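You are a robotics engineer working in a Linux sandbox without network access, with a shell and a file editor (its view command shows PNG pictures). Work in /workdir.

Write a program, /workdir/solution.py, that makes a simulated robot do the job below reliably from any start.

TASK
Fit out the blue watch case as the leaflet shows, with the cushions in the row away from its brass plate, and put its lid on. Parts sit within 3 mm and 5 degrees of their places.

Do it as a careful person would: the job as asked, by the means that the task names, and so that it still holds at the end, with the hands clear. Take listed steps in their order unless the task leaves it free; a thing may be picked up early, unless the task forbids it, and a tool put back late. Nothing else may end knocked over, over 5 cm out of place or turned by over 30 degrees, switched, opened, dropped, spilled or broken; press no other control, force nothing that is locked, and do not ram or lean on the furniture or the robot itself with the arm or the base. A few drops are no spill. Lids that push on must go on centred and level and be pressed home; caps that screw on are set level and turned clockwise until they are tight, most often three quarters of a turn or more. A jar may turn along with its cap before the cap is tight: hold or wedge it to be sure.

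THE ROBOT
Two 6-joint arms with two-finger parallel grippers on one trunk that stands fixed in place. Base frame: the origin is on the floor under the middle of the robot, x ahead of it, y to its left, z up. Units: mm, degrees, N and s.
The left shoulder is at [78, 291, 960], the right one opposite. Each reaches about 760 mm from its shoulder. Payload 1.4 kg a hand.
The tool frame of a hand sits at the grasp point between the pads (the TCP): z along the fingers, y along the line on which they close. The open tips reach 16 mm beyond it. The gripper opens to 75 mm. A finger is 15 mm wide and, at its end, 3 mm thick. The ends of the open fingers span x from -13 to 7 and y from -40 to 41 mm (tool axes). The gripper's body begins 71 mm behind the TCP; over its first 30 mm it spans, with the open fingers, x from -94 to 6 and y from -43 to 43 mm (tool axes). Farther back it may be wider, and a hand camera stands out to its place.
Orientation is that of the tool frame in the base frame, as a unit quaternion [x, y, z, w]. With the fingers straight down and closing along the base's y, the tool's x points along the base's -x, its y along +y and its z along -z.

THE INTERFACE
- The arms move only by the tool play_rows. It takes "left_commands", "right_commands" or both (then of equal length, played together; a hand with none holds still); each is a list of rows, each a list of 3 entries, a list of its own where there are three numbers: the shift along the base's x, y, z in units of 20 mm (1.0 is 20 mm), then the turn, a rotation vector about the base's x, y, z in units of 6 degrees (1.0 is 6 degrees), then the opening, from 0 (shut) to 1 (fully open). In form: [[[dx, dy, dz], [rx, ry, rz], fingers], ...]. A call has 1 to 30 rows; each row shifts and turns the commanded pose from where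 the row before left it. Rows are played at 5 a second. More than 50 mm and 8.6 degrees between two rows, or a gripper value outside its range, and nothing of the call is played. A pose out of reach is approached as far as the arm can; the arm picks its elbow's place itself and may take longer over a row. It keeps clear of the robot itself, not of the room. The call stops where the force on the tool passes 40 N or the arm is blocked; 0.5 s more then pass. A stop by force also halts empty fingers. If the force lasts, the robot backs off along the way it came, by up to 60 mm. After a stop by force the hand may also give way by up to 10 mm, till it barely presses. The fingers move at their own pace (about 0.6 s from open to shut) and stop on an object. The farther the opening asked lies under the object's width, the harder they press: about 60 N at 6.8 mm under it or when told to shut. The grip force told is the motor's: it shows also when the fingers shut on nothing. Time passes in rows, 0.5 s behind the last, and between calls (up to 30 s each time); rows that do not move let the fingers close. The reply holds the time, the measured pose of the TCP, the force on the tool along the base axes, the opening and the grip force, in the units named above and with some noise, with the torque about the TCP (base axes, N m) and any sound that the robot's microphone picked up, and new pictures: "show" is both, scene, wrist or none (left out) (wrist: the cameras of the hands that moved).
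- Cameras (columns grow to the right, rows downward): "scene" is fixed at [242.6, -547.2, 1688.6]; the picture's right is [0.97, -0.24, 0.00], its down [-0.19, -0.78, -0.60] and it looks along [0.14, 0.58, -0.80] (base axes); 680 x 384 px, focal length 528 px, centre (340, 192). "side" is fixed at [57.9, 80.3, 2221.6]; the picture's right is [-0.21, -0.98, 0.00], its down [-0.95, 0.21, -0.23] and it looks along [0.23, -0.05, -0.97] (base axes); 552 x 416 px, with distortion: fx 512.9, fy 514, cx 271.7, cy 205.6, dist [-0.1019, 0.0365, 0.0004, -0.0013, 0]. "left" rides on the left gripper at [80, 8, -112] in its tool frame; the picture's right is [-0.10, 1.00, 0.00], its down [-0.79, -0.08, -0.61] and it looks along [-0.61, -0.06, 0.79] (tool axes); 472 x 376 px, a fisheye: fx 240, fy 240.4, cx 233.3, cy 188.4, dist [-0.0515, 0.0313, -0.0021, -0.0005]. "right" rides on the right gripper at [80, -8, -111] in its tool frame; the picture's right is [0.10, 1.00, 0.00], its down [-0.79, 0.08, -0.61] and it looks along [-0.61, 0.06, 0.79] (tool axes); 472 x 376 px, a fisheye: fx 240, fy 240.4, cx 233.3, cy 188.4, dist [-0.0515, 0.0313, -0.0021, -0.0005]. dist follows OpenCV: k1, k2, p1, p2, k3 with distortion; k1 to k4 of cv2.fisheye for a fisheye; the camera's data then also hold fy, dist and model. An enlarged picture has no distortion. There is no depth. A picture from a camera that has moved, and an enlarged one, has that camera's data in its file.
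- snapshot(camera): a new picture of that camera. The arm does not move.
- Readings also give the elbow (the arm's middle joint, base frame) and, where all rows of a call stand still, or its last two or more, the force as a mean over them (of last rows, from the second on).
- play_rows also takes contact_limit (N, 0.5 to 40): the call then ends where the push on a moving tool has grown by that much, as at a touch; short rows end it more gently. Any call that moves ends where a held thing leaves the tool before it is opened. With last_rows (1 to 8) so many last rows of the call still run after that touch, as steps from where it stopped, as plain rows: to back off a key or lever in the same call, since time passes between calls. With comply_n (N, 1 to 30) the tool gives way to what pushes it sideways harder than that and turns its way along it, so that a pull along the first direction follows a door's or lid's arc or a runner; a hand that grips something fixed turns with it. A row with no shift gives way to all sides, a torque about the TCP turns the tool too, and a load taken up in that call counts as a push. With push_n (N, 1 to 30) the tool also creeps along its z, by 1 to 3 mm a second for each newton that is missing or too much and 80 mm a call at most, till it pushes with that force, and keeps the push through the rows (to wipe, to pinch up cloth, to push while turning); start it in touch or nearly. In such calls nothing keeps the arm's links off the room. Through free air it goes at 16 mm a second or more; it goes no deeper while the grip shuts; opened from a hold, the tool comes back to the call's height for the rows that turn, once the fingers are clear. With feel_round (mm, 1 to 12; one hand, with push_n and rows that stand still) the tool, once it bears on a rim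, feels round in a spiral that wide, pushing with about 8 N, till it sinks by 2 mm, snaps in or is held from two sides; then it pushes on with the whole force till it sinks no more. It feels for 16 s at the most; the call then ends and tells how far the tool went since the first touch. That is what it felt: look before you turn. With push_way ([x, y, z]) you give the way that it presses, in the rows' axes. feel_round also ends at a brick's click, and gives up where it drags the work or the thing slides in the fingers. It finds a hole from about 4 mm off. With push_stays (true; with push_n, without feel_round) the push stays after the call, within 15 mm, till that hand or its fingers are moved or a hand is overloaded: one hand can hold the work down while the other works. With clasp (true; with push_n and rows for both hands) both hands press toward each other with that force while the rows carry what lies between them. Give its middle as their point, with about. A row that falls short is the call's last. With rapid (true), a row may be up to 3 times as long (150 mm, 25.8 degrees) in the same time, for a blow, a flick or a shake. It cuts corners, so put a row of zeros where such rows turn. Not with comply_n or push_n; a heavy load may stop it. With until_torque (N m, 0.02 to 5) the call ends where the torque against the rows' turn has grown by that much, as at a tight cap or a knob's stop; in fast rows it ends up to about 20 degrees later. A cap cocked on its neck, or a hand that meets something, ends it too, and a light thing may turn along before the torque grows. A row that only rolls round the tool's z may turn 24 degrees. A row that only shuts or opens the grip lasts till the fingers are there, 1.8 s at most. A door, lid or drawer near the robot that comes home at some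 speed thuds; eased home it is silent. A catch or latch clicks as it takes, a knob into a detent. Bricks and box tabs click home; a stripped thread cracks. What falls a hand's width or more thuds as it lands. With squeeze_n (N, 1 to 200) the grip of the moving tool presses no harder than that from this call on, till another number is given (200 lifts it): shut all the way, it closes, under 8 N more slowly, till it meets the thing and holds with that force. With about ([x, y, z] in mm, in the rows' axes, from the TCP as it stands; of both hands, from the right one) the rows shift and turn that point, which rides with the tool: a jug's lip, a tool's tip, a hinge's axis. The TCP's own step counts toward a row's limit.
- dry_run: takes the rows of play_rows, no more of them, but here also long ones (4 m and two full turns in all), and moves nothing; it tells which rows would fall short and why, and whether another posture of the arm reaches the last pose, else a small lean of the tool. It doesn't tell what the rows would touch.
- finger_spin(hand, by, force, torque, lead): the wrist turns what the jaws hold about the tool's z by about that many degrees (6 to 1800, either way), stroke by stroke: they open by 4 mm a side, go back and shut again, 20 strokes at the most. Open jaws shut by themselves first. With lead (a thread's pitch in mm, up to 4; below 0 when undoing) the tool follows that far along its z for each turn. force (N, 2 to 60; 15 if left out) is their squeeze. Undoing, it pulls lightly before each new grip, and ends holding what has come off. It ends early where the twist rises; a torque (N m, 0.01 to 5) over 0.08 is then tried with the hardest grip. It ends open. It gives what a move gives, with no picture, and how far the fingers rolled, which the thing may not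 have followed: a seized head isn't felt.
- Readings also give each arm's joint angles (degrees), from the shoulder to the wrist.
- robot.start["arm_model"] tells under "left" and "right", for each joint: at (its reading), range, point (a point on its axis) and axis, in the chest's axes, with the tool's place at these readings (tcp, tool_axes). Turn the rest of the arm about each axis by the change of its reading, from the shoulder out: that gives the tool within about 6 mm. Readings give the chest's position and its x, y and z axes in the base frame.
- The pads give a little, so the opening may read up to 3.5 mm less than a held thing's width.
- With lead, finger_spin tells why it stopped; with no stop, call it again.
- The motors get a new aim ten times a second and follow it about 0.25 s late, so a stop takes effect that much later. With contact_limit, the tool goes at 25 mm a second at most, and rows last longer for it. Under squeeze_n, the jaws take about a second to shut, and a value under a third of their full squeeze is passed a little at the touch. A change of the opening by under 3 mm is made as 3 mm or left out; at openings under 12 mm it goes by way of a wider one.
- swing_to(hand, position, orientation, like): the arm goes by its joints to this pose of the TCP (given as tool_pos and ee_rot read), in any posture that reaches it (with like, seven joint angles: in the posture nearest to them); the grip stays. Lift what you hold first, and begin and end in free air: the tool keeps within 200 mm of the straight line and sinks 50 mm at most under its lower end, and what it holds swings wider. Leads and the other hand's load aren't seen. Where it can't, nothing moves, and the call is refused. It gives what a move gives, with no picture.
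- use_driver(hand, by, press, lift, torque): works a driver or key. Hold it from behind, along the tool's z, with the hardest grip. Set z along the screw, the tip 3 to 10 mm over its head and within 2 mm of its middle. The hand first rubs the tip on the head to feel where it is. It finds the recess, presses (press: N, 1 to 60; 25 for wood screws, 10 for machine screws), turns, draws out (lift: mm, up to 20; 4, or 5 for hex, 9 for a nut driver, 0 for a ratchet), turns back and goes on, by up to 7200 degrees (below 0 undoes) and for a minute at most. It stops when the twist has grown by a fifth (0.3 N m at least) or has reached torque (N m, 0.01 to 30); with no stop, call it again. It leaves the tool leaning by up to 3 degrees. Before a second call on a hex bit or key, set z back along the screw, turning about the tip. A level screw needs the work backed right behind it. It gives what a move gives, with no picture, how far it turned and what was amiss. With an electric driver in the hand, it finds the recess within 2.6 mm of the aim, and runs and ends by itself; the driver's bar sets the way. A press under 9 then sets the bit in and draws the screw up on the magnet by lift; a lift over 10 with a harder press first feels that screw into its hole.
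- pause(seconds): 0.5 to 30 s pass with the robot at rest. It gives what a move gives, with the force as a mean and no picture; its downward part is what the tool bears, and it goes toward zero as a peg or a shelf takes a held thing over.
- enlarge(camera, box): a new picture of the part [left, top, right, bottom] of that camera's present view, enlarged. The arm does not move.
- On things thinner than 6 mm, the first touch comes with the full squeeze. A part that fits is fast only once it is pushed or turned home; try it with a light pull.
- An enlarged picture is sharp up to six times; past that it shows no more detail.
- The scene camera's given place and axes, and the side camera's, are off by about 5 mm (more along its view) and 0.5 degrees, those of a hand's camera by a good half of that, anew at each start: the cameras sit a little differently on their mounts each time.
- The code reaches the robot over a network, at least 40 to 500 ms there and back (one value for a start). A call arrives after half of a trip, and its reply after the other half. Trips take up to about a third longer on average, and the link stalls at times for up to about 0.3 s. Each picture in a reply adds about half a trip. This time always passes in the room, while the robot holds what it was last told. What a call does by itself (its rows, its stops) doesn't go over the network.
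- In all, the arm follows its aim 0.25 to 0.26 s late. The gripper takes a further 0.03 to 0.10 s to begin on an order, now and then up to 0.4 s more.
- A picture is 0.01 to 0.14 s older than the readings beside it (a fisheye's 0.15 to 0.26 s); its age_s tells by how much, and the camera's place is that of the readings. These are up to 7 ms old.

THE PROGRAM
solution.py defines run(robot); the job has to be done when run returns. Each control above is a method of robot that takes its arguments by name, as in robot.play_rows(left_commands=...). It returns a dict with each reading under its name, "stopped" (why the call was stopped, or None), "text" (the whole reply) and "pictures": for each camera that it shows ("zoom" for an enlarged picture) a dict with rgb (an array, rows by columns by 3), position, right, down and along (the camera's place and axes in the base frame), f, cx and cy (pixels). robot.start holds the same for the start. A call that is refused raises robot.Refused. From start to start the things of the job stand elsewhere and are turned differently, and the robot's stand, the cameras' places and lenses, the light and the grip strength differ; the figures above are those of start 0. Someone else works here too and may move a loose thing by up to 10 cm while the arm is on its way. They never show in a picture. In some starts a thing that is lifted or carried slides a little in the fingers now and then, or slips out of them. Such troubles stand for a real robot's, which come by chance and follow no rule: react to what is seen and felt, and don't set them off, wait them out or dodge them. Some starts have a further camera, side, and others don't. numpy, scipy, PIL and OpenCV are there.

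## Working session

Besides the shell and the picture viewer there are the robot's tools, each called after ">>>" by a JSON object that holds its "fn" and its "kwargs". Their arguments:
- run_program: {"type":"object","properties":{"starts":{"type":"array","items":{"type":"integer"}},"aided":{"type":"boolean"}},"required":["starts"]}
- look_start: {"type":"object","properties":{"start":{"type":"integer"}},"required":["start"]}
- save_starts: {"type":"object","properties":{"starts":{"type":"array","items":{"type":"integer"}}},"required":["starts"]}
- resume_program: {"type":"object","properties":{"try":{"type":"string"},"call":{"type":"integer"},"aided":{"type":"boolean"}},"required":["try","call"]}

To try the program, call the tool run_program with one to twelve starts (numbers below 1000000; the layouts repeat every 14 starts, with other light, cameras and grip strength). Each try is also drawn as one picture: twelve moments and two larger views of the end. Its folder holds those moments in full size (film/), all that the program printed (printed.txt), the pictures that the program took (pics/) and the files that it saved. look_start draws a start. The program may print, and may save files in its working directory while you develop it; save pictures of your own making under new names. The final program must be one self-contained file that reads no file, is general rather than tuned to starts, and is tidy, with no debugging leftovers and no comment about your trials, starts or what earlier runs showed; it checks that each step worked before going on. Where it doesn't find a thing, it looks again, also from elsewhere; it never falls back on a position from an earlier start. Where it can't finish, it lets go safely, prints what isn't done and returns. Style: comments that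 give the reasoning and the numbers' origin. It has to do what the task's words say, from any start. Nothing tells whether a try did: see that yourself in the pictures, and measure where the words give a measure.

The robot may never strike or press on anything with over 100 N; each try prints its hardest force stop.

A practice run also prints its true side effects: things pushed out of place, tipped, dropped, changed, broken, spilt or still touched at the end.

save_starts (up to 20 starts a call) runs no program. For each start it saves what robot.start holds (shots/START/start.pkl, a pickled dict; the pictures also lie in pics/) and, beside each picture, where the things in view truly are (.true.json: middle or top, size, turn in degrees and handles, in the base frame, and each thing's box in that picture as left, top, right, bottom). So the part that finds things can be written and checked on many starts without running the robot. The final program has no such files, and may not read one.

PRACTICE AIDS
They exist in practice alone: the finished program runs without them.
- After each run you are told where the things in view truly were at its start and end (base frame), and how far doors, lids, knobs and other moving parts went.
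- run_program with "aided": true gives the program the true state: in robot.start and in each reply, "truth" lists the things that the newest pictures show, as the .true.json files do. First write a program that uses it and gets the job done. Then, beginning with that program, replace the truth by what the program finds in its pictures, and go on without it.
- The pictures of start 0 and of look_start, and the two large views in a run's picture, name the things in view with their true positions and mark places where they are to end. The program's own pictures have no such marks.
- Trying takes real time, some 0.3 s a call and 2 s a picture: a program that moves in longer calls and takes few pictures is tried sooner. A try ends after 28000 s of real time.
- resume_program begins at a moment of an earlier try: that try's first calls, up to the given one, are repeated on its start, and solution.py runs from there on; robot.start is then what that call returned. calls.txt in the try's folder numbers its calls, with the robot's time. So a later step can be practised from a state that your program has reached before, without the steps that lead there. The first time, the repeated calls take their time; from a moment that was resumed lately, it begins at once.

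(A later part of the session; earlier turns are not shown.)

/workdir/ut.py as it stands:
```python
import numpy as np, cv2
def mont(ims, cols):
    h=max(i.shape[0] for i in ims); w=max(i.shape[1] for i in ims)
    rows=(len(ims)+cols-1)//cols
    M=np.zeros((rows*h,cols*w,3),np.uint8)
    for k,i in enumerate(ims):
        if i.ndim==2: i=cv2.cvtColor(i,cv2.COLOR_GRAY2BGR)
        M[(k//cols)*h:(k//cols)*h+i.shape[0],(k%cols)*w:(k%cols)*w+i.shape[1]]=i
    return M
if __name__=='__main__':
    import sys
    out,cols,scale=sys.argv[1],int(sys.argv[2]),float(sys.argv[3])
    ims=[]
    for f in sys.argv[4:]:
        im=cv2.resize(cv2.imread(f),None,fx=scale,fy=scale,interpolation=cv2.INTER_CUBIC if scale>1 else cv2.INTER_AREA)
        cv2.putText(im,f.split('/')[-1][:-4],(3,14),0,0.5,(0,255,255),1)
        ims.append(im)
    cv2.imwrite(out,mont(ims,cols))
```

>>> {"fn": "run_program", "kwargs": {"starts": [101,103,105,107,109,111]}}

```text
start 101: the program ran to its end; ended at 12 s after 12 calls; force stops 0; side effects: none; picture: runs/009_start101/film.png
truly, at the start (base frame, mm): watch case middle [564.0, 156.0, 758.0], turned -101.0 degrees; long divider middle [417.0, 134.0, 762.0], turned -97.0 degrees; short divider middle [385.0, 137.0, 762.0], turned -97.0 degrees; short divider middle [353.0, 141.0, 762.0], turned -97.0 degrees; short divider middle [322.0, 145.0, 762.0], turned -97.0 degrees; watch cushion middle [681.0, -65.0, 761.0], turned -58.0 degrees; watch cushion middle [361.0, -175.0, 761.0], turned 18.0 degrees; watch cushion middle [449.0, -136.0, 761.0], turned 130.0 degrees; watch cushion middle [705.0, -177.0, 761.0], turned -159.0 degrees; ring roll middle [579.0, -209.0, 760.0], turned -114.0 degrees; ring roll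 middle [577.0, -36.0, 760.0], turned -129.0 degrees; ring roll middle [604.0, -140.0, 760.0], turned 112.0 degrees; cufflink pad middle [345.0, 275.0, 760.0], turned -30.0 degrees; stud coffer middle [403.0, -50.0, 761.0], turned 72.0 degrees; case lid middle [470.0, 421.0, 767.0], turned -8.0 degrees; divider holder middle [369.0, 139.0, 749.0], turned -97.0 degrees
truly, at the end (base frame, mm): watch case middle [564.0, 156.0, 758.0], turned -101.0 degrees; long divider middle [417.0, 134.0, 762.0], turned -97.0 degrees; short divider middle [385.0, 137.0, 762.0], turned -97.0 degrees; short divider middle [353.0, 141.0, 762.0], turned -97.0 degrees; short divider middle [322.0, 145.0, 762.0], turned -97.0 degrees; watch cushion middle [681.0, -65.0, 761.0], turned -58.0 degrees; watch cushion middle [361.0, -175.0, 761.0], turned 18.0 degrees; watch cushion middle [449.0, -136.0, 761.0], turned 130.0 degrees; watch cushion middle [705.0, -177.0, 761.0], turned -159.0 degrees; ring roll middle [579.0, -209.0, 760.0], turned -114.0 degrees; ring roll middle [577.0, -36.0, 760.0], turned -129.0 degrees; ring roll middle [604.0, -140.0, 760.0], turned 112.0 degrees; cufflink pad middle [345.0, 275.0, 760.0], turned -30.0 degrees; stud coffer middle [403.0, -50.0, 761.0], turned 72.0 degrees; case lid middle [470.0, 421.0, 767.0], turned -8.0 degrees; divider holder middle [369.0, 139.0, 749.0], turned -97.0 degrees

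start 103: the program ran to its end; ended at 14 s after 12 calls; force stops 0; side effects: none; picture: runs/009_start103/film.png
truly, at the start (base frame, mm): watch case middle [593.0, 111.0, 758.0], turned -90.0 degrees; long divider middle [483.0, 108.0, 762.0], turned -96.0 degrees; short divider middle [451.0, 112.0, 762.0], turned -96.0 degrees; short divider middle [419.0, 115.0, 762.0], turned -96.0 degrees; short divider middle [387.0, 118.0, 762.0], turned -96.0 degrees; watch cushion middle [546.0, -63.0, 761.0], turned -9.0 degrees; watch cushion middle [463.0, -127.0, 761.0], turned -143.0 degrees; watch cushion middle [675.0, -96.0, 761.0], turned 152.0 degrees; watch cushion middle [673.0, -191.0, 761.0], turned 176.0 degrees; ring roll middle [410.0, -247.0, 760.0], turned -41.0 degrees; ring roll middle [535.0, -138.0, 760.0], turned -13.0 degrees; ring roll middle [651.0, -269.0, 760.0], turned -65.0 degrees; cufflink pad middle [413.0, -40.0, 760.0], turned -153.0 degrees; stud coffer middle [491.0, -230.0, 761.0], turned 148.0 degrees; case lid middle [541.0, 408.0, 767.0], turned 29.0 degrees; divider holder middle [435.0, 113.0, 749.0], turned -96.0 degrees
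truly, at the end (base frame, mm): watch case middle [593.0, 111.0, 758.0], turned -90.0 degrees; long divider middle [483.0, 108.0, 762.0], turned -96.0 degrees; short divider middle [451.0, 112.0, 762.0], turned -96.0 degrees; short divider middle [419.0, 115.0, 762.0], turned -96.0 degrees; short divider middle [387.0, 118.0, 762.0], turned -96.0 degrees; watch cushion middle [546.0, -63.0, 761.0], turned -9.0 degrees; watch cushion middle [463.0, -127.0, 761.0], turned -143.0 degrees; watch cushion middle [675.0, -96.0, 761.0], turned 152.0 degrees; watch cushion middle [673.0, -191.0, 761.0], turned 176.0 degrees; ring roll middle [410.0, -247.0, 760.0], turned -41.0 degrees; ring roll middle [535.0, -138.0, 760.0], turned -13.0 degrees; ring roll middle [651.0, -269.0, 760.0], turned -65.0 degrees; cufflink pad middle [413.0, -40.0, 760.0], turned -153.0 degrees; stud coffer middle [491.0, -230.0, 761.0], turned 148.0 degrees; case lid middle [541.0, 408.0, 767.0], turned 29.0 degrees; divider holder middle [435.0, 113.0, 749.0], turned -96.0 degrees

start 105: the program ran to its end; ended at 14 s after 12 calls; force stops 0; side effects: none; picture: runs/009_start105/film.png
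truly, at the start (base frame, mm): watch case middle [590.0, 19.0, 758.0], turned -86.0 degrees; long divider middle [444.0, -8.0, 762.0], turned -67.0 degrees; short divider middle [415.0, -20.0, 762.0], turned -67.0 degrees; short divider middle [385.0, -33.0, 762.0], turned -67.0 degrees; short divider middle [356.0, -45.0, 762.0], turned -67.0 degrees; watch cushion middle [729.0, -311.0, 761.0], turned 102.0 degrees; watch cushion middle [650.0, -271.0, 761.0], turned -4.0 degrees; watch cushion middle [653.0, -195.0, 761.0], turned -107.0 degrees; watch cushion middle [489.0, -362.0, 761.0], turned 34.0 degrees; ring roll middle [357.0, -277.0, 760.0], turned -32.0 degrees; ring roll middle [567.0, -252.0, 760.0], turned -101.0 degrees; ring roll middle [367.0, -168.0, 760.0], turned -177.0 degrees; cufflink pad middle [461.0, -180.0, 760.0], turned 69.0 degrees; stud coffer middle [373.0, -360.0, 761.0], turned 157.0 degrees; case lid middle [470.0, 307.0, 767.0], turned -54.0 degrees; divider holder middle [400.0, -27.0, 749.0], turned -67.0 degrees
truly, at the end (base frame, mm): watch case middle [590.0, 19.0, 758.0], turned -86.0 degrees; long divider middle [444.0, -8.0, 762.0], turned -67.0 degrees; short divider middle [415.0, -20.0, 762.0], turned -67.0 degrees; short divider middle [385.0, -33.0, 762.0], turned -67.0 degrees; short divider middle [356.0, -45.0, 762.0], turned -67.0 degrees; watch cushion middle [729.0, -311.0, 761.0], turned 102.0 degrees; watch cushion middle [650.0, -271.0, 761.0], turned -4.0 degrees; watch cushion middle [653.0, -195.0, 761.0], turned -107.0 degrees; watch cushion middle [489.0, -362.0, 761.0], turned 34.0 degrees; ring roll middle [357.0, -277.0, 760.0], turned -32.0 degrees; ring roll middle [567.0, -252.0, 760.0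], turned -101.0 degrees; ring roll middle [367.0, -168.0, 760.0], turned -177.0 degrees; cufflink pad middle [461.0, -180.0, 760.0], turned 69.0 degrees; stud coffer middle [373.0, -360.0, 761.0], turned 157.0 degrees; case lid middle [470.0, 307.0, 767.0], turned -54.0 degrees; divider holder middle [400.0, -27.0, 749.0], turned -67.0 degrees

start 107: the program ran to its end; ended at 14 s after 12 calls; force stops 0; side effects: none; picture: runs/009_start107/film.png
truly, at the start (base frame, mm): watch case middle [569.0, 21.0, 758.0], turned -94.0 degrees; long divider middle [423.0, 56.0, 762.0], turned -103.0 degrees; short divider middle [392.0, 63.0, 762.0], turned -103.0 degrees; short divider middle [361.0, 71.0, 762.0], turned -103.0 degrees; short divider middle [329.0, 78.0, 762.0], turned -103.0 degrees; watch cushion middle [479.0, -155.0, 761.0], turned -82.0 degrees; watch cushion middle [370.0, -341.0, 761.0], turned 172.0 degrees; watch cushion middle [621.0, -164.0, 761.0], turned 144.0 degrees; watch cushion middle [568.0, -253.0, 761.0], turned -85.0 degrees; ring roll middle [375.0, -182.0, 760.0], turned -78.0 degrees; ring roll middle [564.0, -346.0, 760.0], turned -30.0 degrees; ring roll middle [664.0, -342.0, 760.0], turned 129.0 degrees; cufflink pad middle [336.0, -96.0, 760.0], turned 18.0 degrees; stud coffer middle [370.0, -247.0, 761.0], turned -14.0 degrees; case lid middle [485.0, 311.0, 767.0], turned 21.0 degrees; divider holder middle [376.0, 67.0, 749.0], turned -103.0 degrees
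truly, at the end (base frame, mm): watch case middle [569.0, 21.0, 758.0], turned -94.0 degrees; long divider middle [423.0, 56.0, 762.0], turned -103.0 degrees; short divider middle [392.0, 63.0, 762.0], turned -103.0 degrees; short divider middle [361.0, 71.0, 762.0], turned -103.0 degrees; short divider middle [329.0, 78.0, 762.0], turned -103.0 degrees; watch cushion middle [479.0, -155.0, 761.0], turned -82.0 degrees; watch cushion middle [370.0, -341.0, 761.0], turned 172.0 degrees; watch cushion middle [621.0, -164.0, 761.0], turned 144.0 degrees; watch cushion middle [568.0, -253.0, 761.0], turned -85.0 degrees; ring roll middle [375.0, -182.0, 760.0], turned -78.0 degrees; ring roll middle [564.0, -346.0, 760.0], turned -30.0 degrees; ring roll middle [664.0, -342.0, 760.0], turned 129.0 degrees; cufflink pad middle [336.0, -96.0, 760.0], turned 18.0 degrees; stud coffer middle [370.0, -247.0, 761.0], turned -14.0 degrees; case lid middle [485.0, 311.0, 767.0], turned 21.0 degrees; divider holder middle [376.0, 67.0, 749.0], turned -103.0 degrees

start 109: the program ran to its end; ended at 17 s after 12 calls; force stops 0; side effects: none; picture: runs/009_start109/film.png
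truly, at the start (base frame, mm): watch case middle [669.0, -6.0, 758.0], turned -124.0 degrees; long divider middle [591.0, 122.0, 762.0], turned -131.0 degrees; short divider middle [567.0, 143.0, 762.0], turned -131.0 degrees; short divider middle [543.0, 164.0, 762.0], turned -131.0 degrees; short divider middle [518.0, 185.0, 762.0], turned -131.0 degrees; watch cushion middle [582.0, -173.0, 761.0], turned -128.0 degrees; watch cushion middle [675.0, -351.0, 761.0], turned -26.0 degrees; watch cushion middle [482.0, -156.0, 761.0], turned -98.0 degrees; watch cushion middle [476.0, -343.0, 761.0], turned 124.0 degrees; ring roll middle [349.0, 34.0, 760.0], turned -157.0 degrees; ring roll middle [335.0, -161.0, 760.0], turned 156.0 degrees; ring roll middle [407.0, -84.0, 760.0], turned -72.0 degrees; cufflink pad middle [426.0, 65.0, 760.0], turned -96.0 degrees; stud coffer middle [299.0, -95.0, 761.0], turned 135.0 degrees; case lid middle [792.0, 222.0, 767.0], turned -41.0 degrees; divider holder middle [555.0, 153.0, 749.0], turned -131.0 degrees
truly, at the end (base frame, mm): watch case middle [669.0, -6.0, 758.0], turned -124.0 degrees; long divider middle [591.0, 122.0, 762.0], turned -131.0 degrees; short divider middle [567.0, 143.0, 762.0], turned -131.0 degrees; short divider middle [543.0, 164.0, 762.0], turned -131.0 degrees; short divider middle [518.0, 185.0, 762.0], turned -131.0 degrees; watch cushion middle [582.0, -173.0, 761.0], turned -128.0 degrees; watch cushion middle [675.0, -351.0, 761.0], turned -26.0 degrees; watch cushion middle [482.0, -156.0, 761.0], turned -98.0 degrees; watch cushion middle [476.0, -343.0, 761.0], turned 124.0 degrees; ring roll middle [349.0, 34.0, 760.0], turned -157.0 degrees; ring roll middle [335.0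, -161.0, 760.0], turned 156.0 degrees; ring roll middle [407.0, -84.0, 760.0], turned -72.0 degrees; cufflink pad middle [426.0, 65.0, 760.0], turned -96.0 degrees; stud coffer middle [299.0, -95.0, 761.0], turned 135.0 degrees; case lid middle [792.0, 222.0, 767.0], turned -41.0 degrees; divider holder middle [555.0, 153.0, 749.0], turned -131.0 degrees

start 111: the program ran to its end; ended at 14 s after 12 calls; force stops 0; side effects: none; picture: runs/009_start111/film.png
truly, at the start (base frame, mm): watch case middle [586.0, 71.0, 758.0], turned -93.0 degrees; long divider middle [464.0, 74.0, 762.0], turned -80.0 degrees; short divider middle [433.0, 69.0, 762.0], turned -80.0 degrees; short divider middle [401.0, 63.0, 762.0], turned -80.0 degrees; short divider middle [370.0, 57.0, 762.0], turned -80.0 degrees; watch cushion middle [675.0, -142.0, 761.0], turned -83.0 degrees; watch cushion middle [532.0, -318.0, 761.0], turned 71.0 degrees; watch cushion middle [401.0, -289.0, 761.0], turned 8.0 degrees; watch cushion middle [608.0, -218.0, 761.0], turned 80.0 degrees; ring roll middle [345.0, 281.0, 760.0], turned 160.0 degrees; ring roll middle [316.0, -239.0, 760.0], turned 53.0 degrees; ring roll middle [374.0, -50.0, 760.0], turned -62.0 degrees; cufflink pad middle [482.0, -141.0, 760.0], turned 3.0 degrees; stud coffer middle [395.0, -157.0, 761.0], turned -38.0 degrees; case lid middle [518.0, 357.0, 767.0], turned -45.0 degrees; divider holder middle [417.0, 66.0, 749.0], turned -80.0 degrees
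truly, at the end (base frame, mm): watch case middle [586.0, 71.0, 758.0], turned -93.0 degrees; long divider middle [464.0, 74.0, 762.0], turned -80.0 degrees; short divider middle [433.0, 69.0, 762.0], turned -80.0 degrees; short divider middle [401.0, 63.0, 762.0], turned -80.0 degrees; short divider middle [370.0, 57.0, 762.0], turned -80.0 degrees; watch cushion middle [675.0, -142.0, 761.0], turned -83.0 degrees; watch cushion middle [532.0, -318.0, 761.0], turned 71.0 degrees; watch cushion middle [401.0, -289.0, 761.0], turned 8.0 degrees; watch cushion middle [608.0, -218.0, 761.0], turned 80.0 degrees; ring roll middle [345.0, 281.0, 760.0], turned 160.0 degrees; ring roll middle [316.0, -239.0, 760.0], turned 53.0 degrees; ring roll middle [374.0, -50.0, 760.0], turned -62.0 degrees; cufflink pad middle [482.0, -141.0, 760.0], turned 3.0 degrees; stud coffer middle [395.0, -157.0, 761.0], turned -38.0 degrees; case lid middle [518.0, 357.0, 767.0], turned -45.0 degrees; divider holder middle [417.0, 66.0, 749.0], turned -80.0 degrees
```

```bash
cd /workdir; ls runs
```

```text
002_start4
003_start4
004_start0
004_start11
004_start5
004_start9
005_start4
006_start4
008_start4
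009_start101
009_start103
009_start105
009_start107
009_start109
009_start111
```

```bash
cd /workdir && cat > t9.py <<'E'
from dv import *
ims=[]
for s in (101,103,105,107,109,111):
    L=pickle.load(open(f'runs/009_start{s}/log.pkl','rb'))
    print(s,round(L[-1]['t0']%1000,1),round(L[-1]['t1']%1000,1))
    if s<104:
      for l in L:
        if l['tag'] in('mv','pause'): print('  ',l['tag'],l['t'],l['left_tool_pos'],l['right_tool_pos'])
    if s in(101,105,109): ims+=[list(l['pictures'].values())[0]['rgb'][...,::-1] for l in L if l['tag']=='s']
cv2.imwrite('v/a.png',mont(ims,4))
E
python3 t9.py
```

```text
101 477.4 498.2
   mv 3.0 [338.3, 261.2, 971.7] [339.8, -161.2, 971.3]
   pause 4.0 [338.3, 261.2, 971.7] [339.8, -161.2, 971.3]
   pause 5.1 [338.3, 261.2, 971.6] [339.8, -161.2, 971.3]
   pause 6.1 [338.3, 261.2, 971.6] [339.8, -161.2, 971.3]
   mv 8.5 [488.7, 258.0, 1020.8] [489.2, -158.3, 1020.9]
   pause 9.5 [488.7, 258.1, 1020.8] [489.2, -158.4, 1020.8]
   pause 10.6 [488.8, 258.1, 1020.8] [489.2, -158.4, 1020.7]
   pause 11.7 [488.8, 258.1, 1020.8] [489.2, -158.4, 1020.7]
103 478.0 498.5
   mv 3.2 [340.4, 259.9, 968.2] [340.4, -159.9, 971.3]
   pause 4.4 [340.4, 259.9, 968.3] [340.4, -159.9, 971.3]
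   pause 5.7 [340.5, 259.9, 968.3] [340.4, -159.9, 971.3]
   pause 6.8 [340.5, 259.9, 968.3] [340.4, -159.9, 971.3]
   mv 9.7 [490.4, 258.0, 1022.0] [489.0, -158.4, 1022.8]
   pause 11.0 [490.4, 258.0, 1022.0] [489.0, -158.4, 1022.8]
   pause 12.2 [490.4, 258.0, 1022.1] [489.0, -158.5, 1022.8]
   pause 13.4 [490.4, 258.0, 1022.1] [489.0, -158.5, 1022.8]
105 478.5 499.5
107 473.9 494.7
109 515.9 537.9
111 514.1 533.4
```

View /workdir/v/a.png

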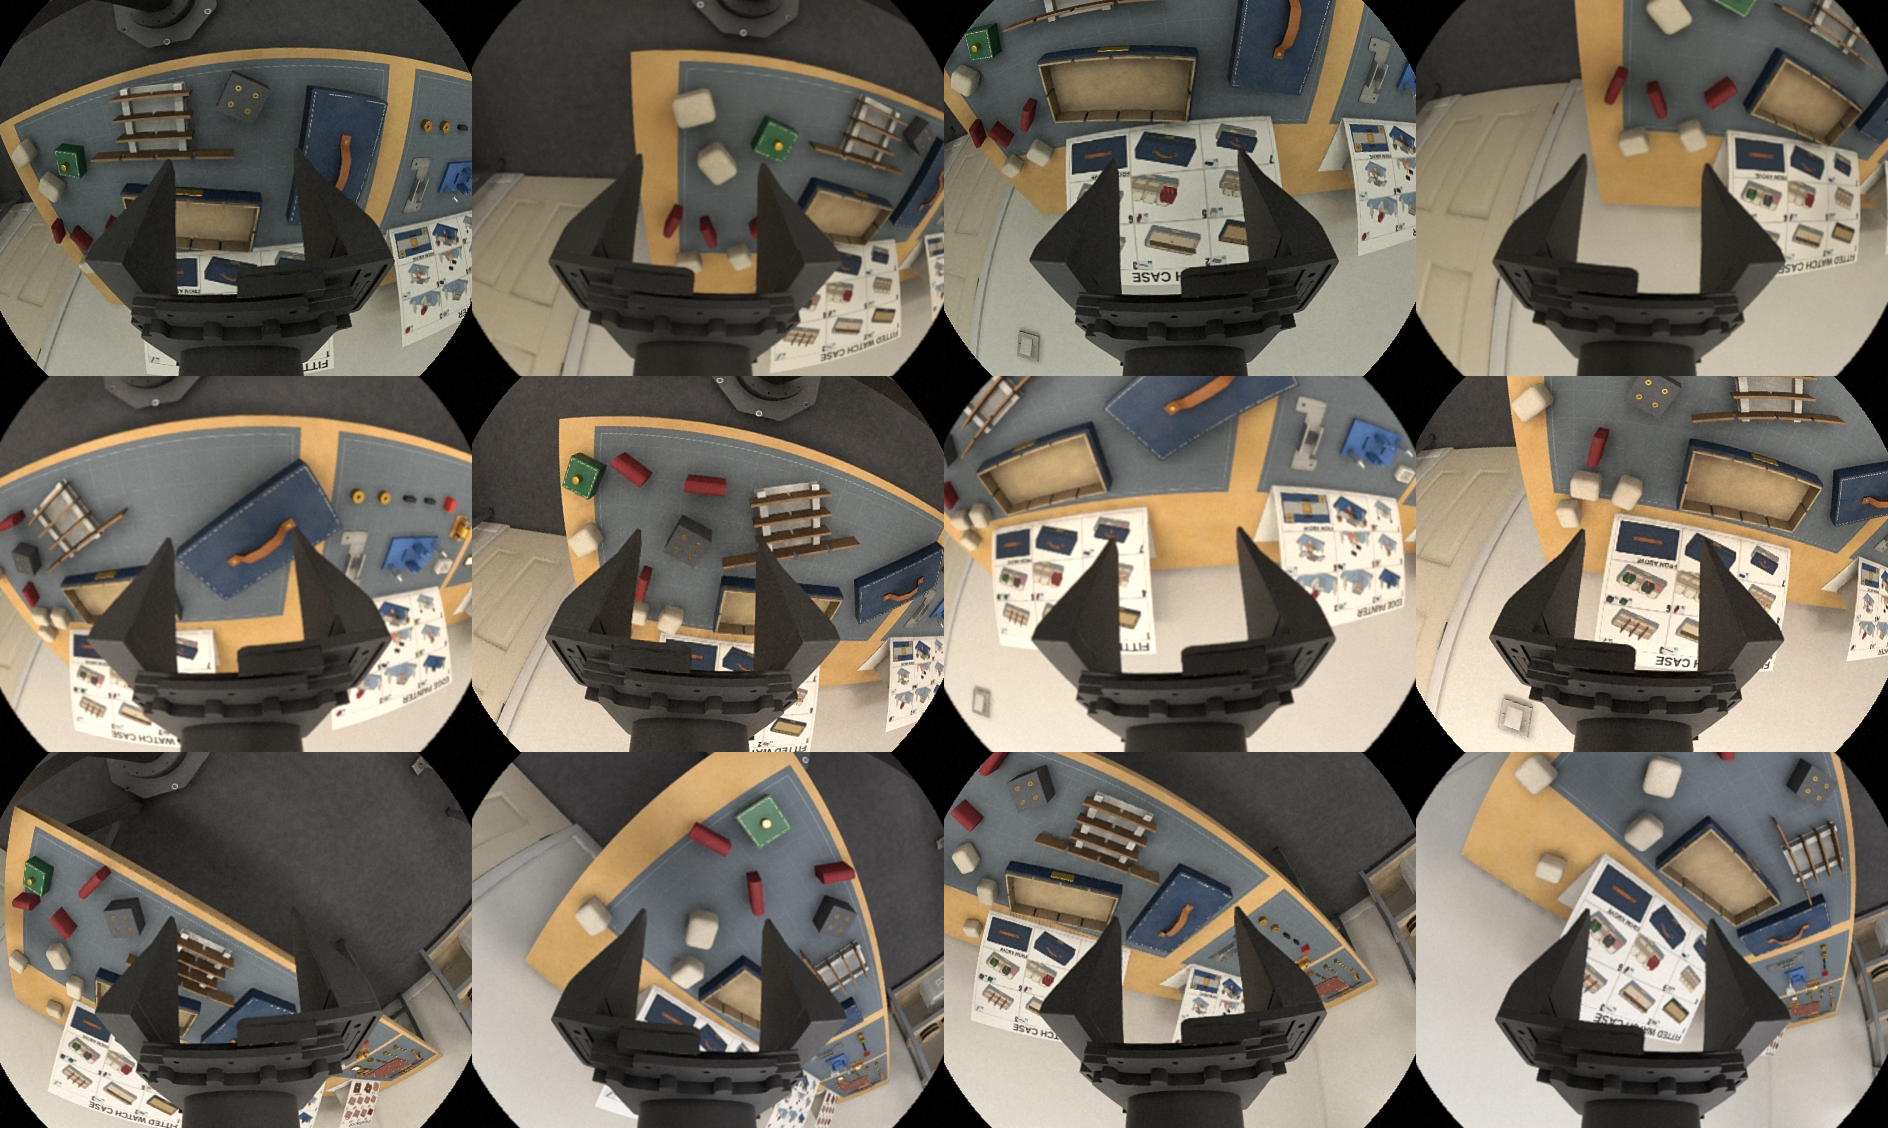

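```bash
cd /workdir && cp src/shapes.py shapes_param.py && cp src/vis.py vis_old.py && cp src/kin.py kin_old.py && python3 - <<'E'
import pickle,sys
sys.path.insert(0,'src')
v,tr,P=pickle.load(open('ba4b.pkl','rb')); print({k:round(float(x),2) for k,x in P.items()})
E
```

```text
{'ix': 118.05, 'iy': 58.03, 'lin': 3.54, 'ox': 126.5, 'oy': 66.55, 'sh': 29.1, 'fl': 6.11, 'top': 35.88, 'slot': 5.01, 'pitch': 60.06, 'ch': 1.0, 'oc': 1.0, 'cr': 3.0, 'plx': 22.0, 'pl0': 8.0, 'pl1': 24.0, 'plt': 1.0, 'dl': 120.56, 'ds': 60.79, 'dt': 2.01, 'dh': 27.51, 'nw': 2.49, 'nd': 14.25, 'nc': 1.0, 'cx': 21.83, 'cy': 26.84, 'cz': 42.82, 'crr': 8.69, 'rx': 8.68, 'ry': 27.46, 'rz': 41.28, 'px': 27.35, 'pz': 39.58, 'kx': 27.46, 'kz': 29.47, 'kr': 6.41, 'kt': 41.81, 'ey': 11.71, 'lx': 126.36, 'ly': 66.43, 'lz': 28.44, 'lr': 3.0, 'hw': 8.1, 'h1': 43.84, 'h2': 29.07, 'hz2': 21.76, 'hz': 27.04, 'ht': 3.97, 'h0': 61.25, 'hx': 50.08, 'hy': 60.06, 'hb': 4.59, 'hh': 17.49, 'hbw': 11.97, 'hs': 3.08, 'hp': 31.97, 'hxo': 42.12, 'f0': 6.2, 'f1': -5.0, 'ft': 2.78, 'f2': 7.12, 'f3': -29.21, 'fz': -11.91, 'ft2': 7.23, 'f4': 9.89, 'f5': -90.0, 'ft3': 23.18, 'ftip': 16.0, 'yi1': 0.49, 'yi2': 1.87, 'yi0': 0.0}
```

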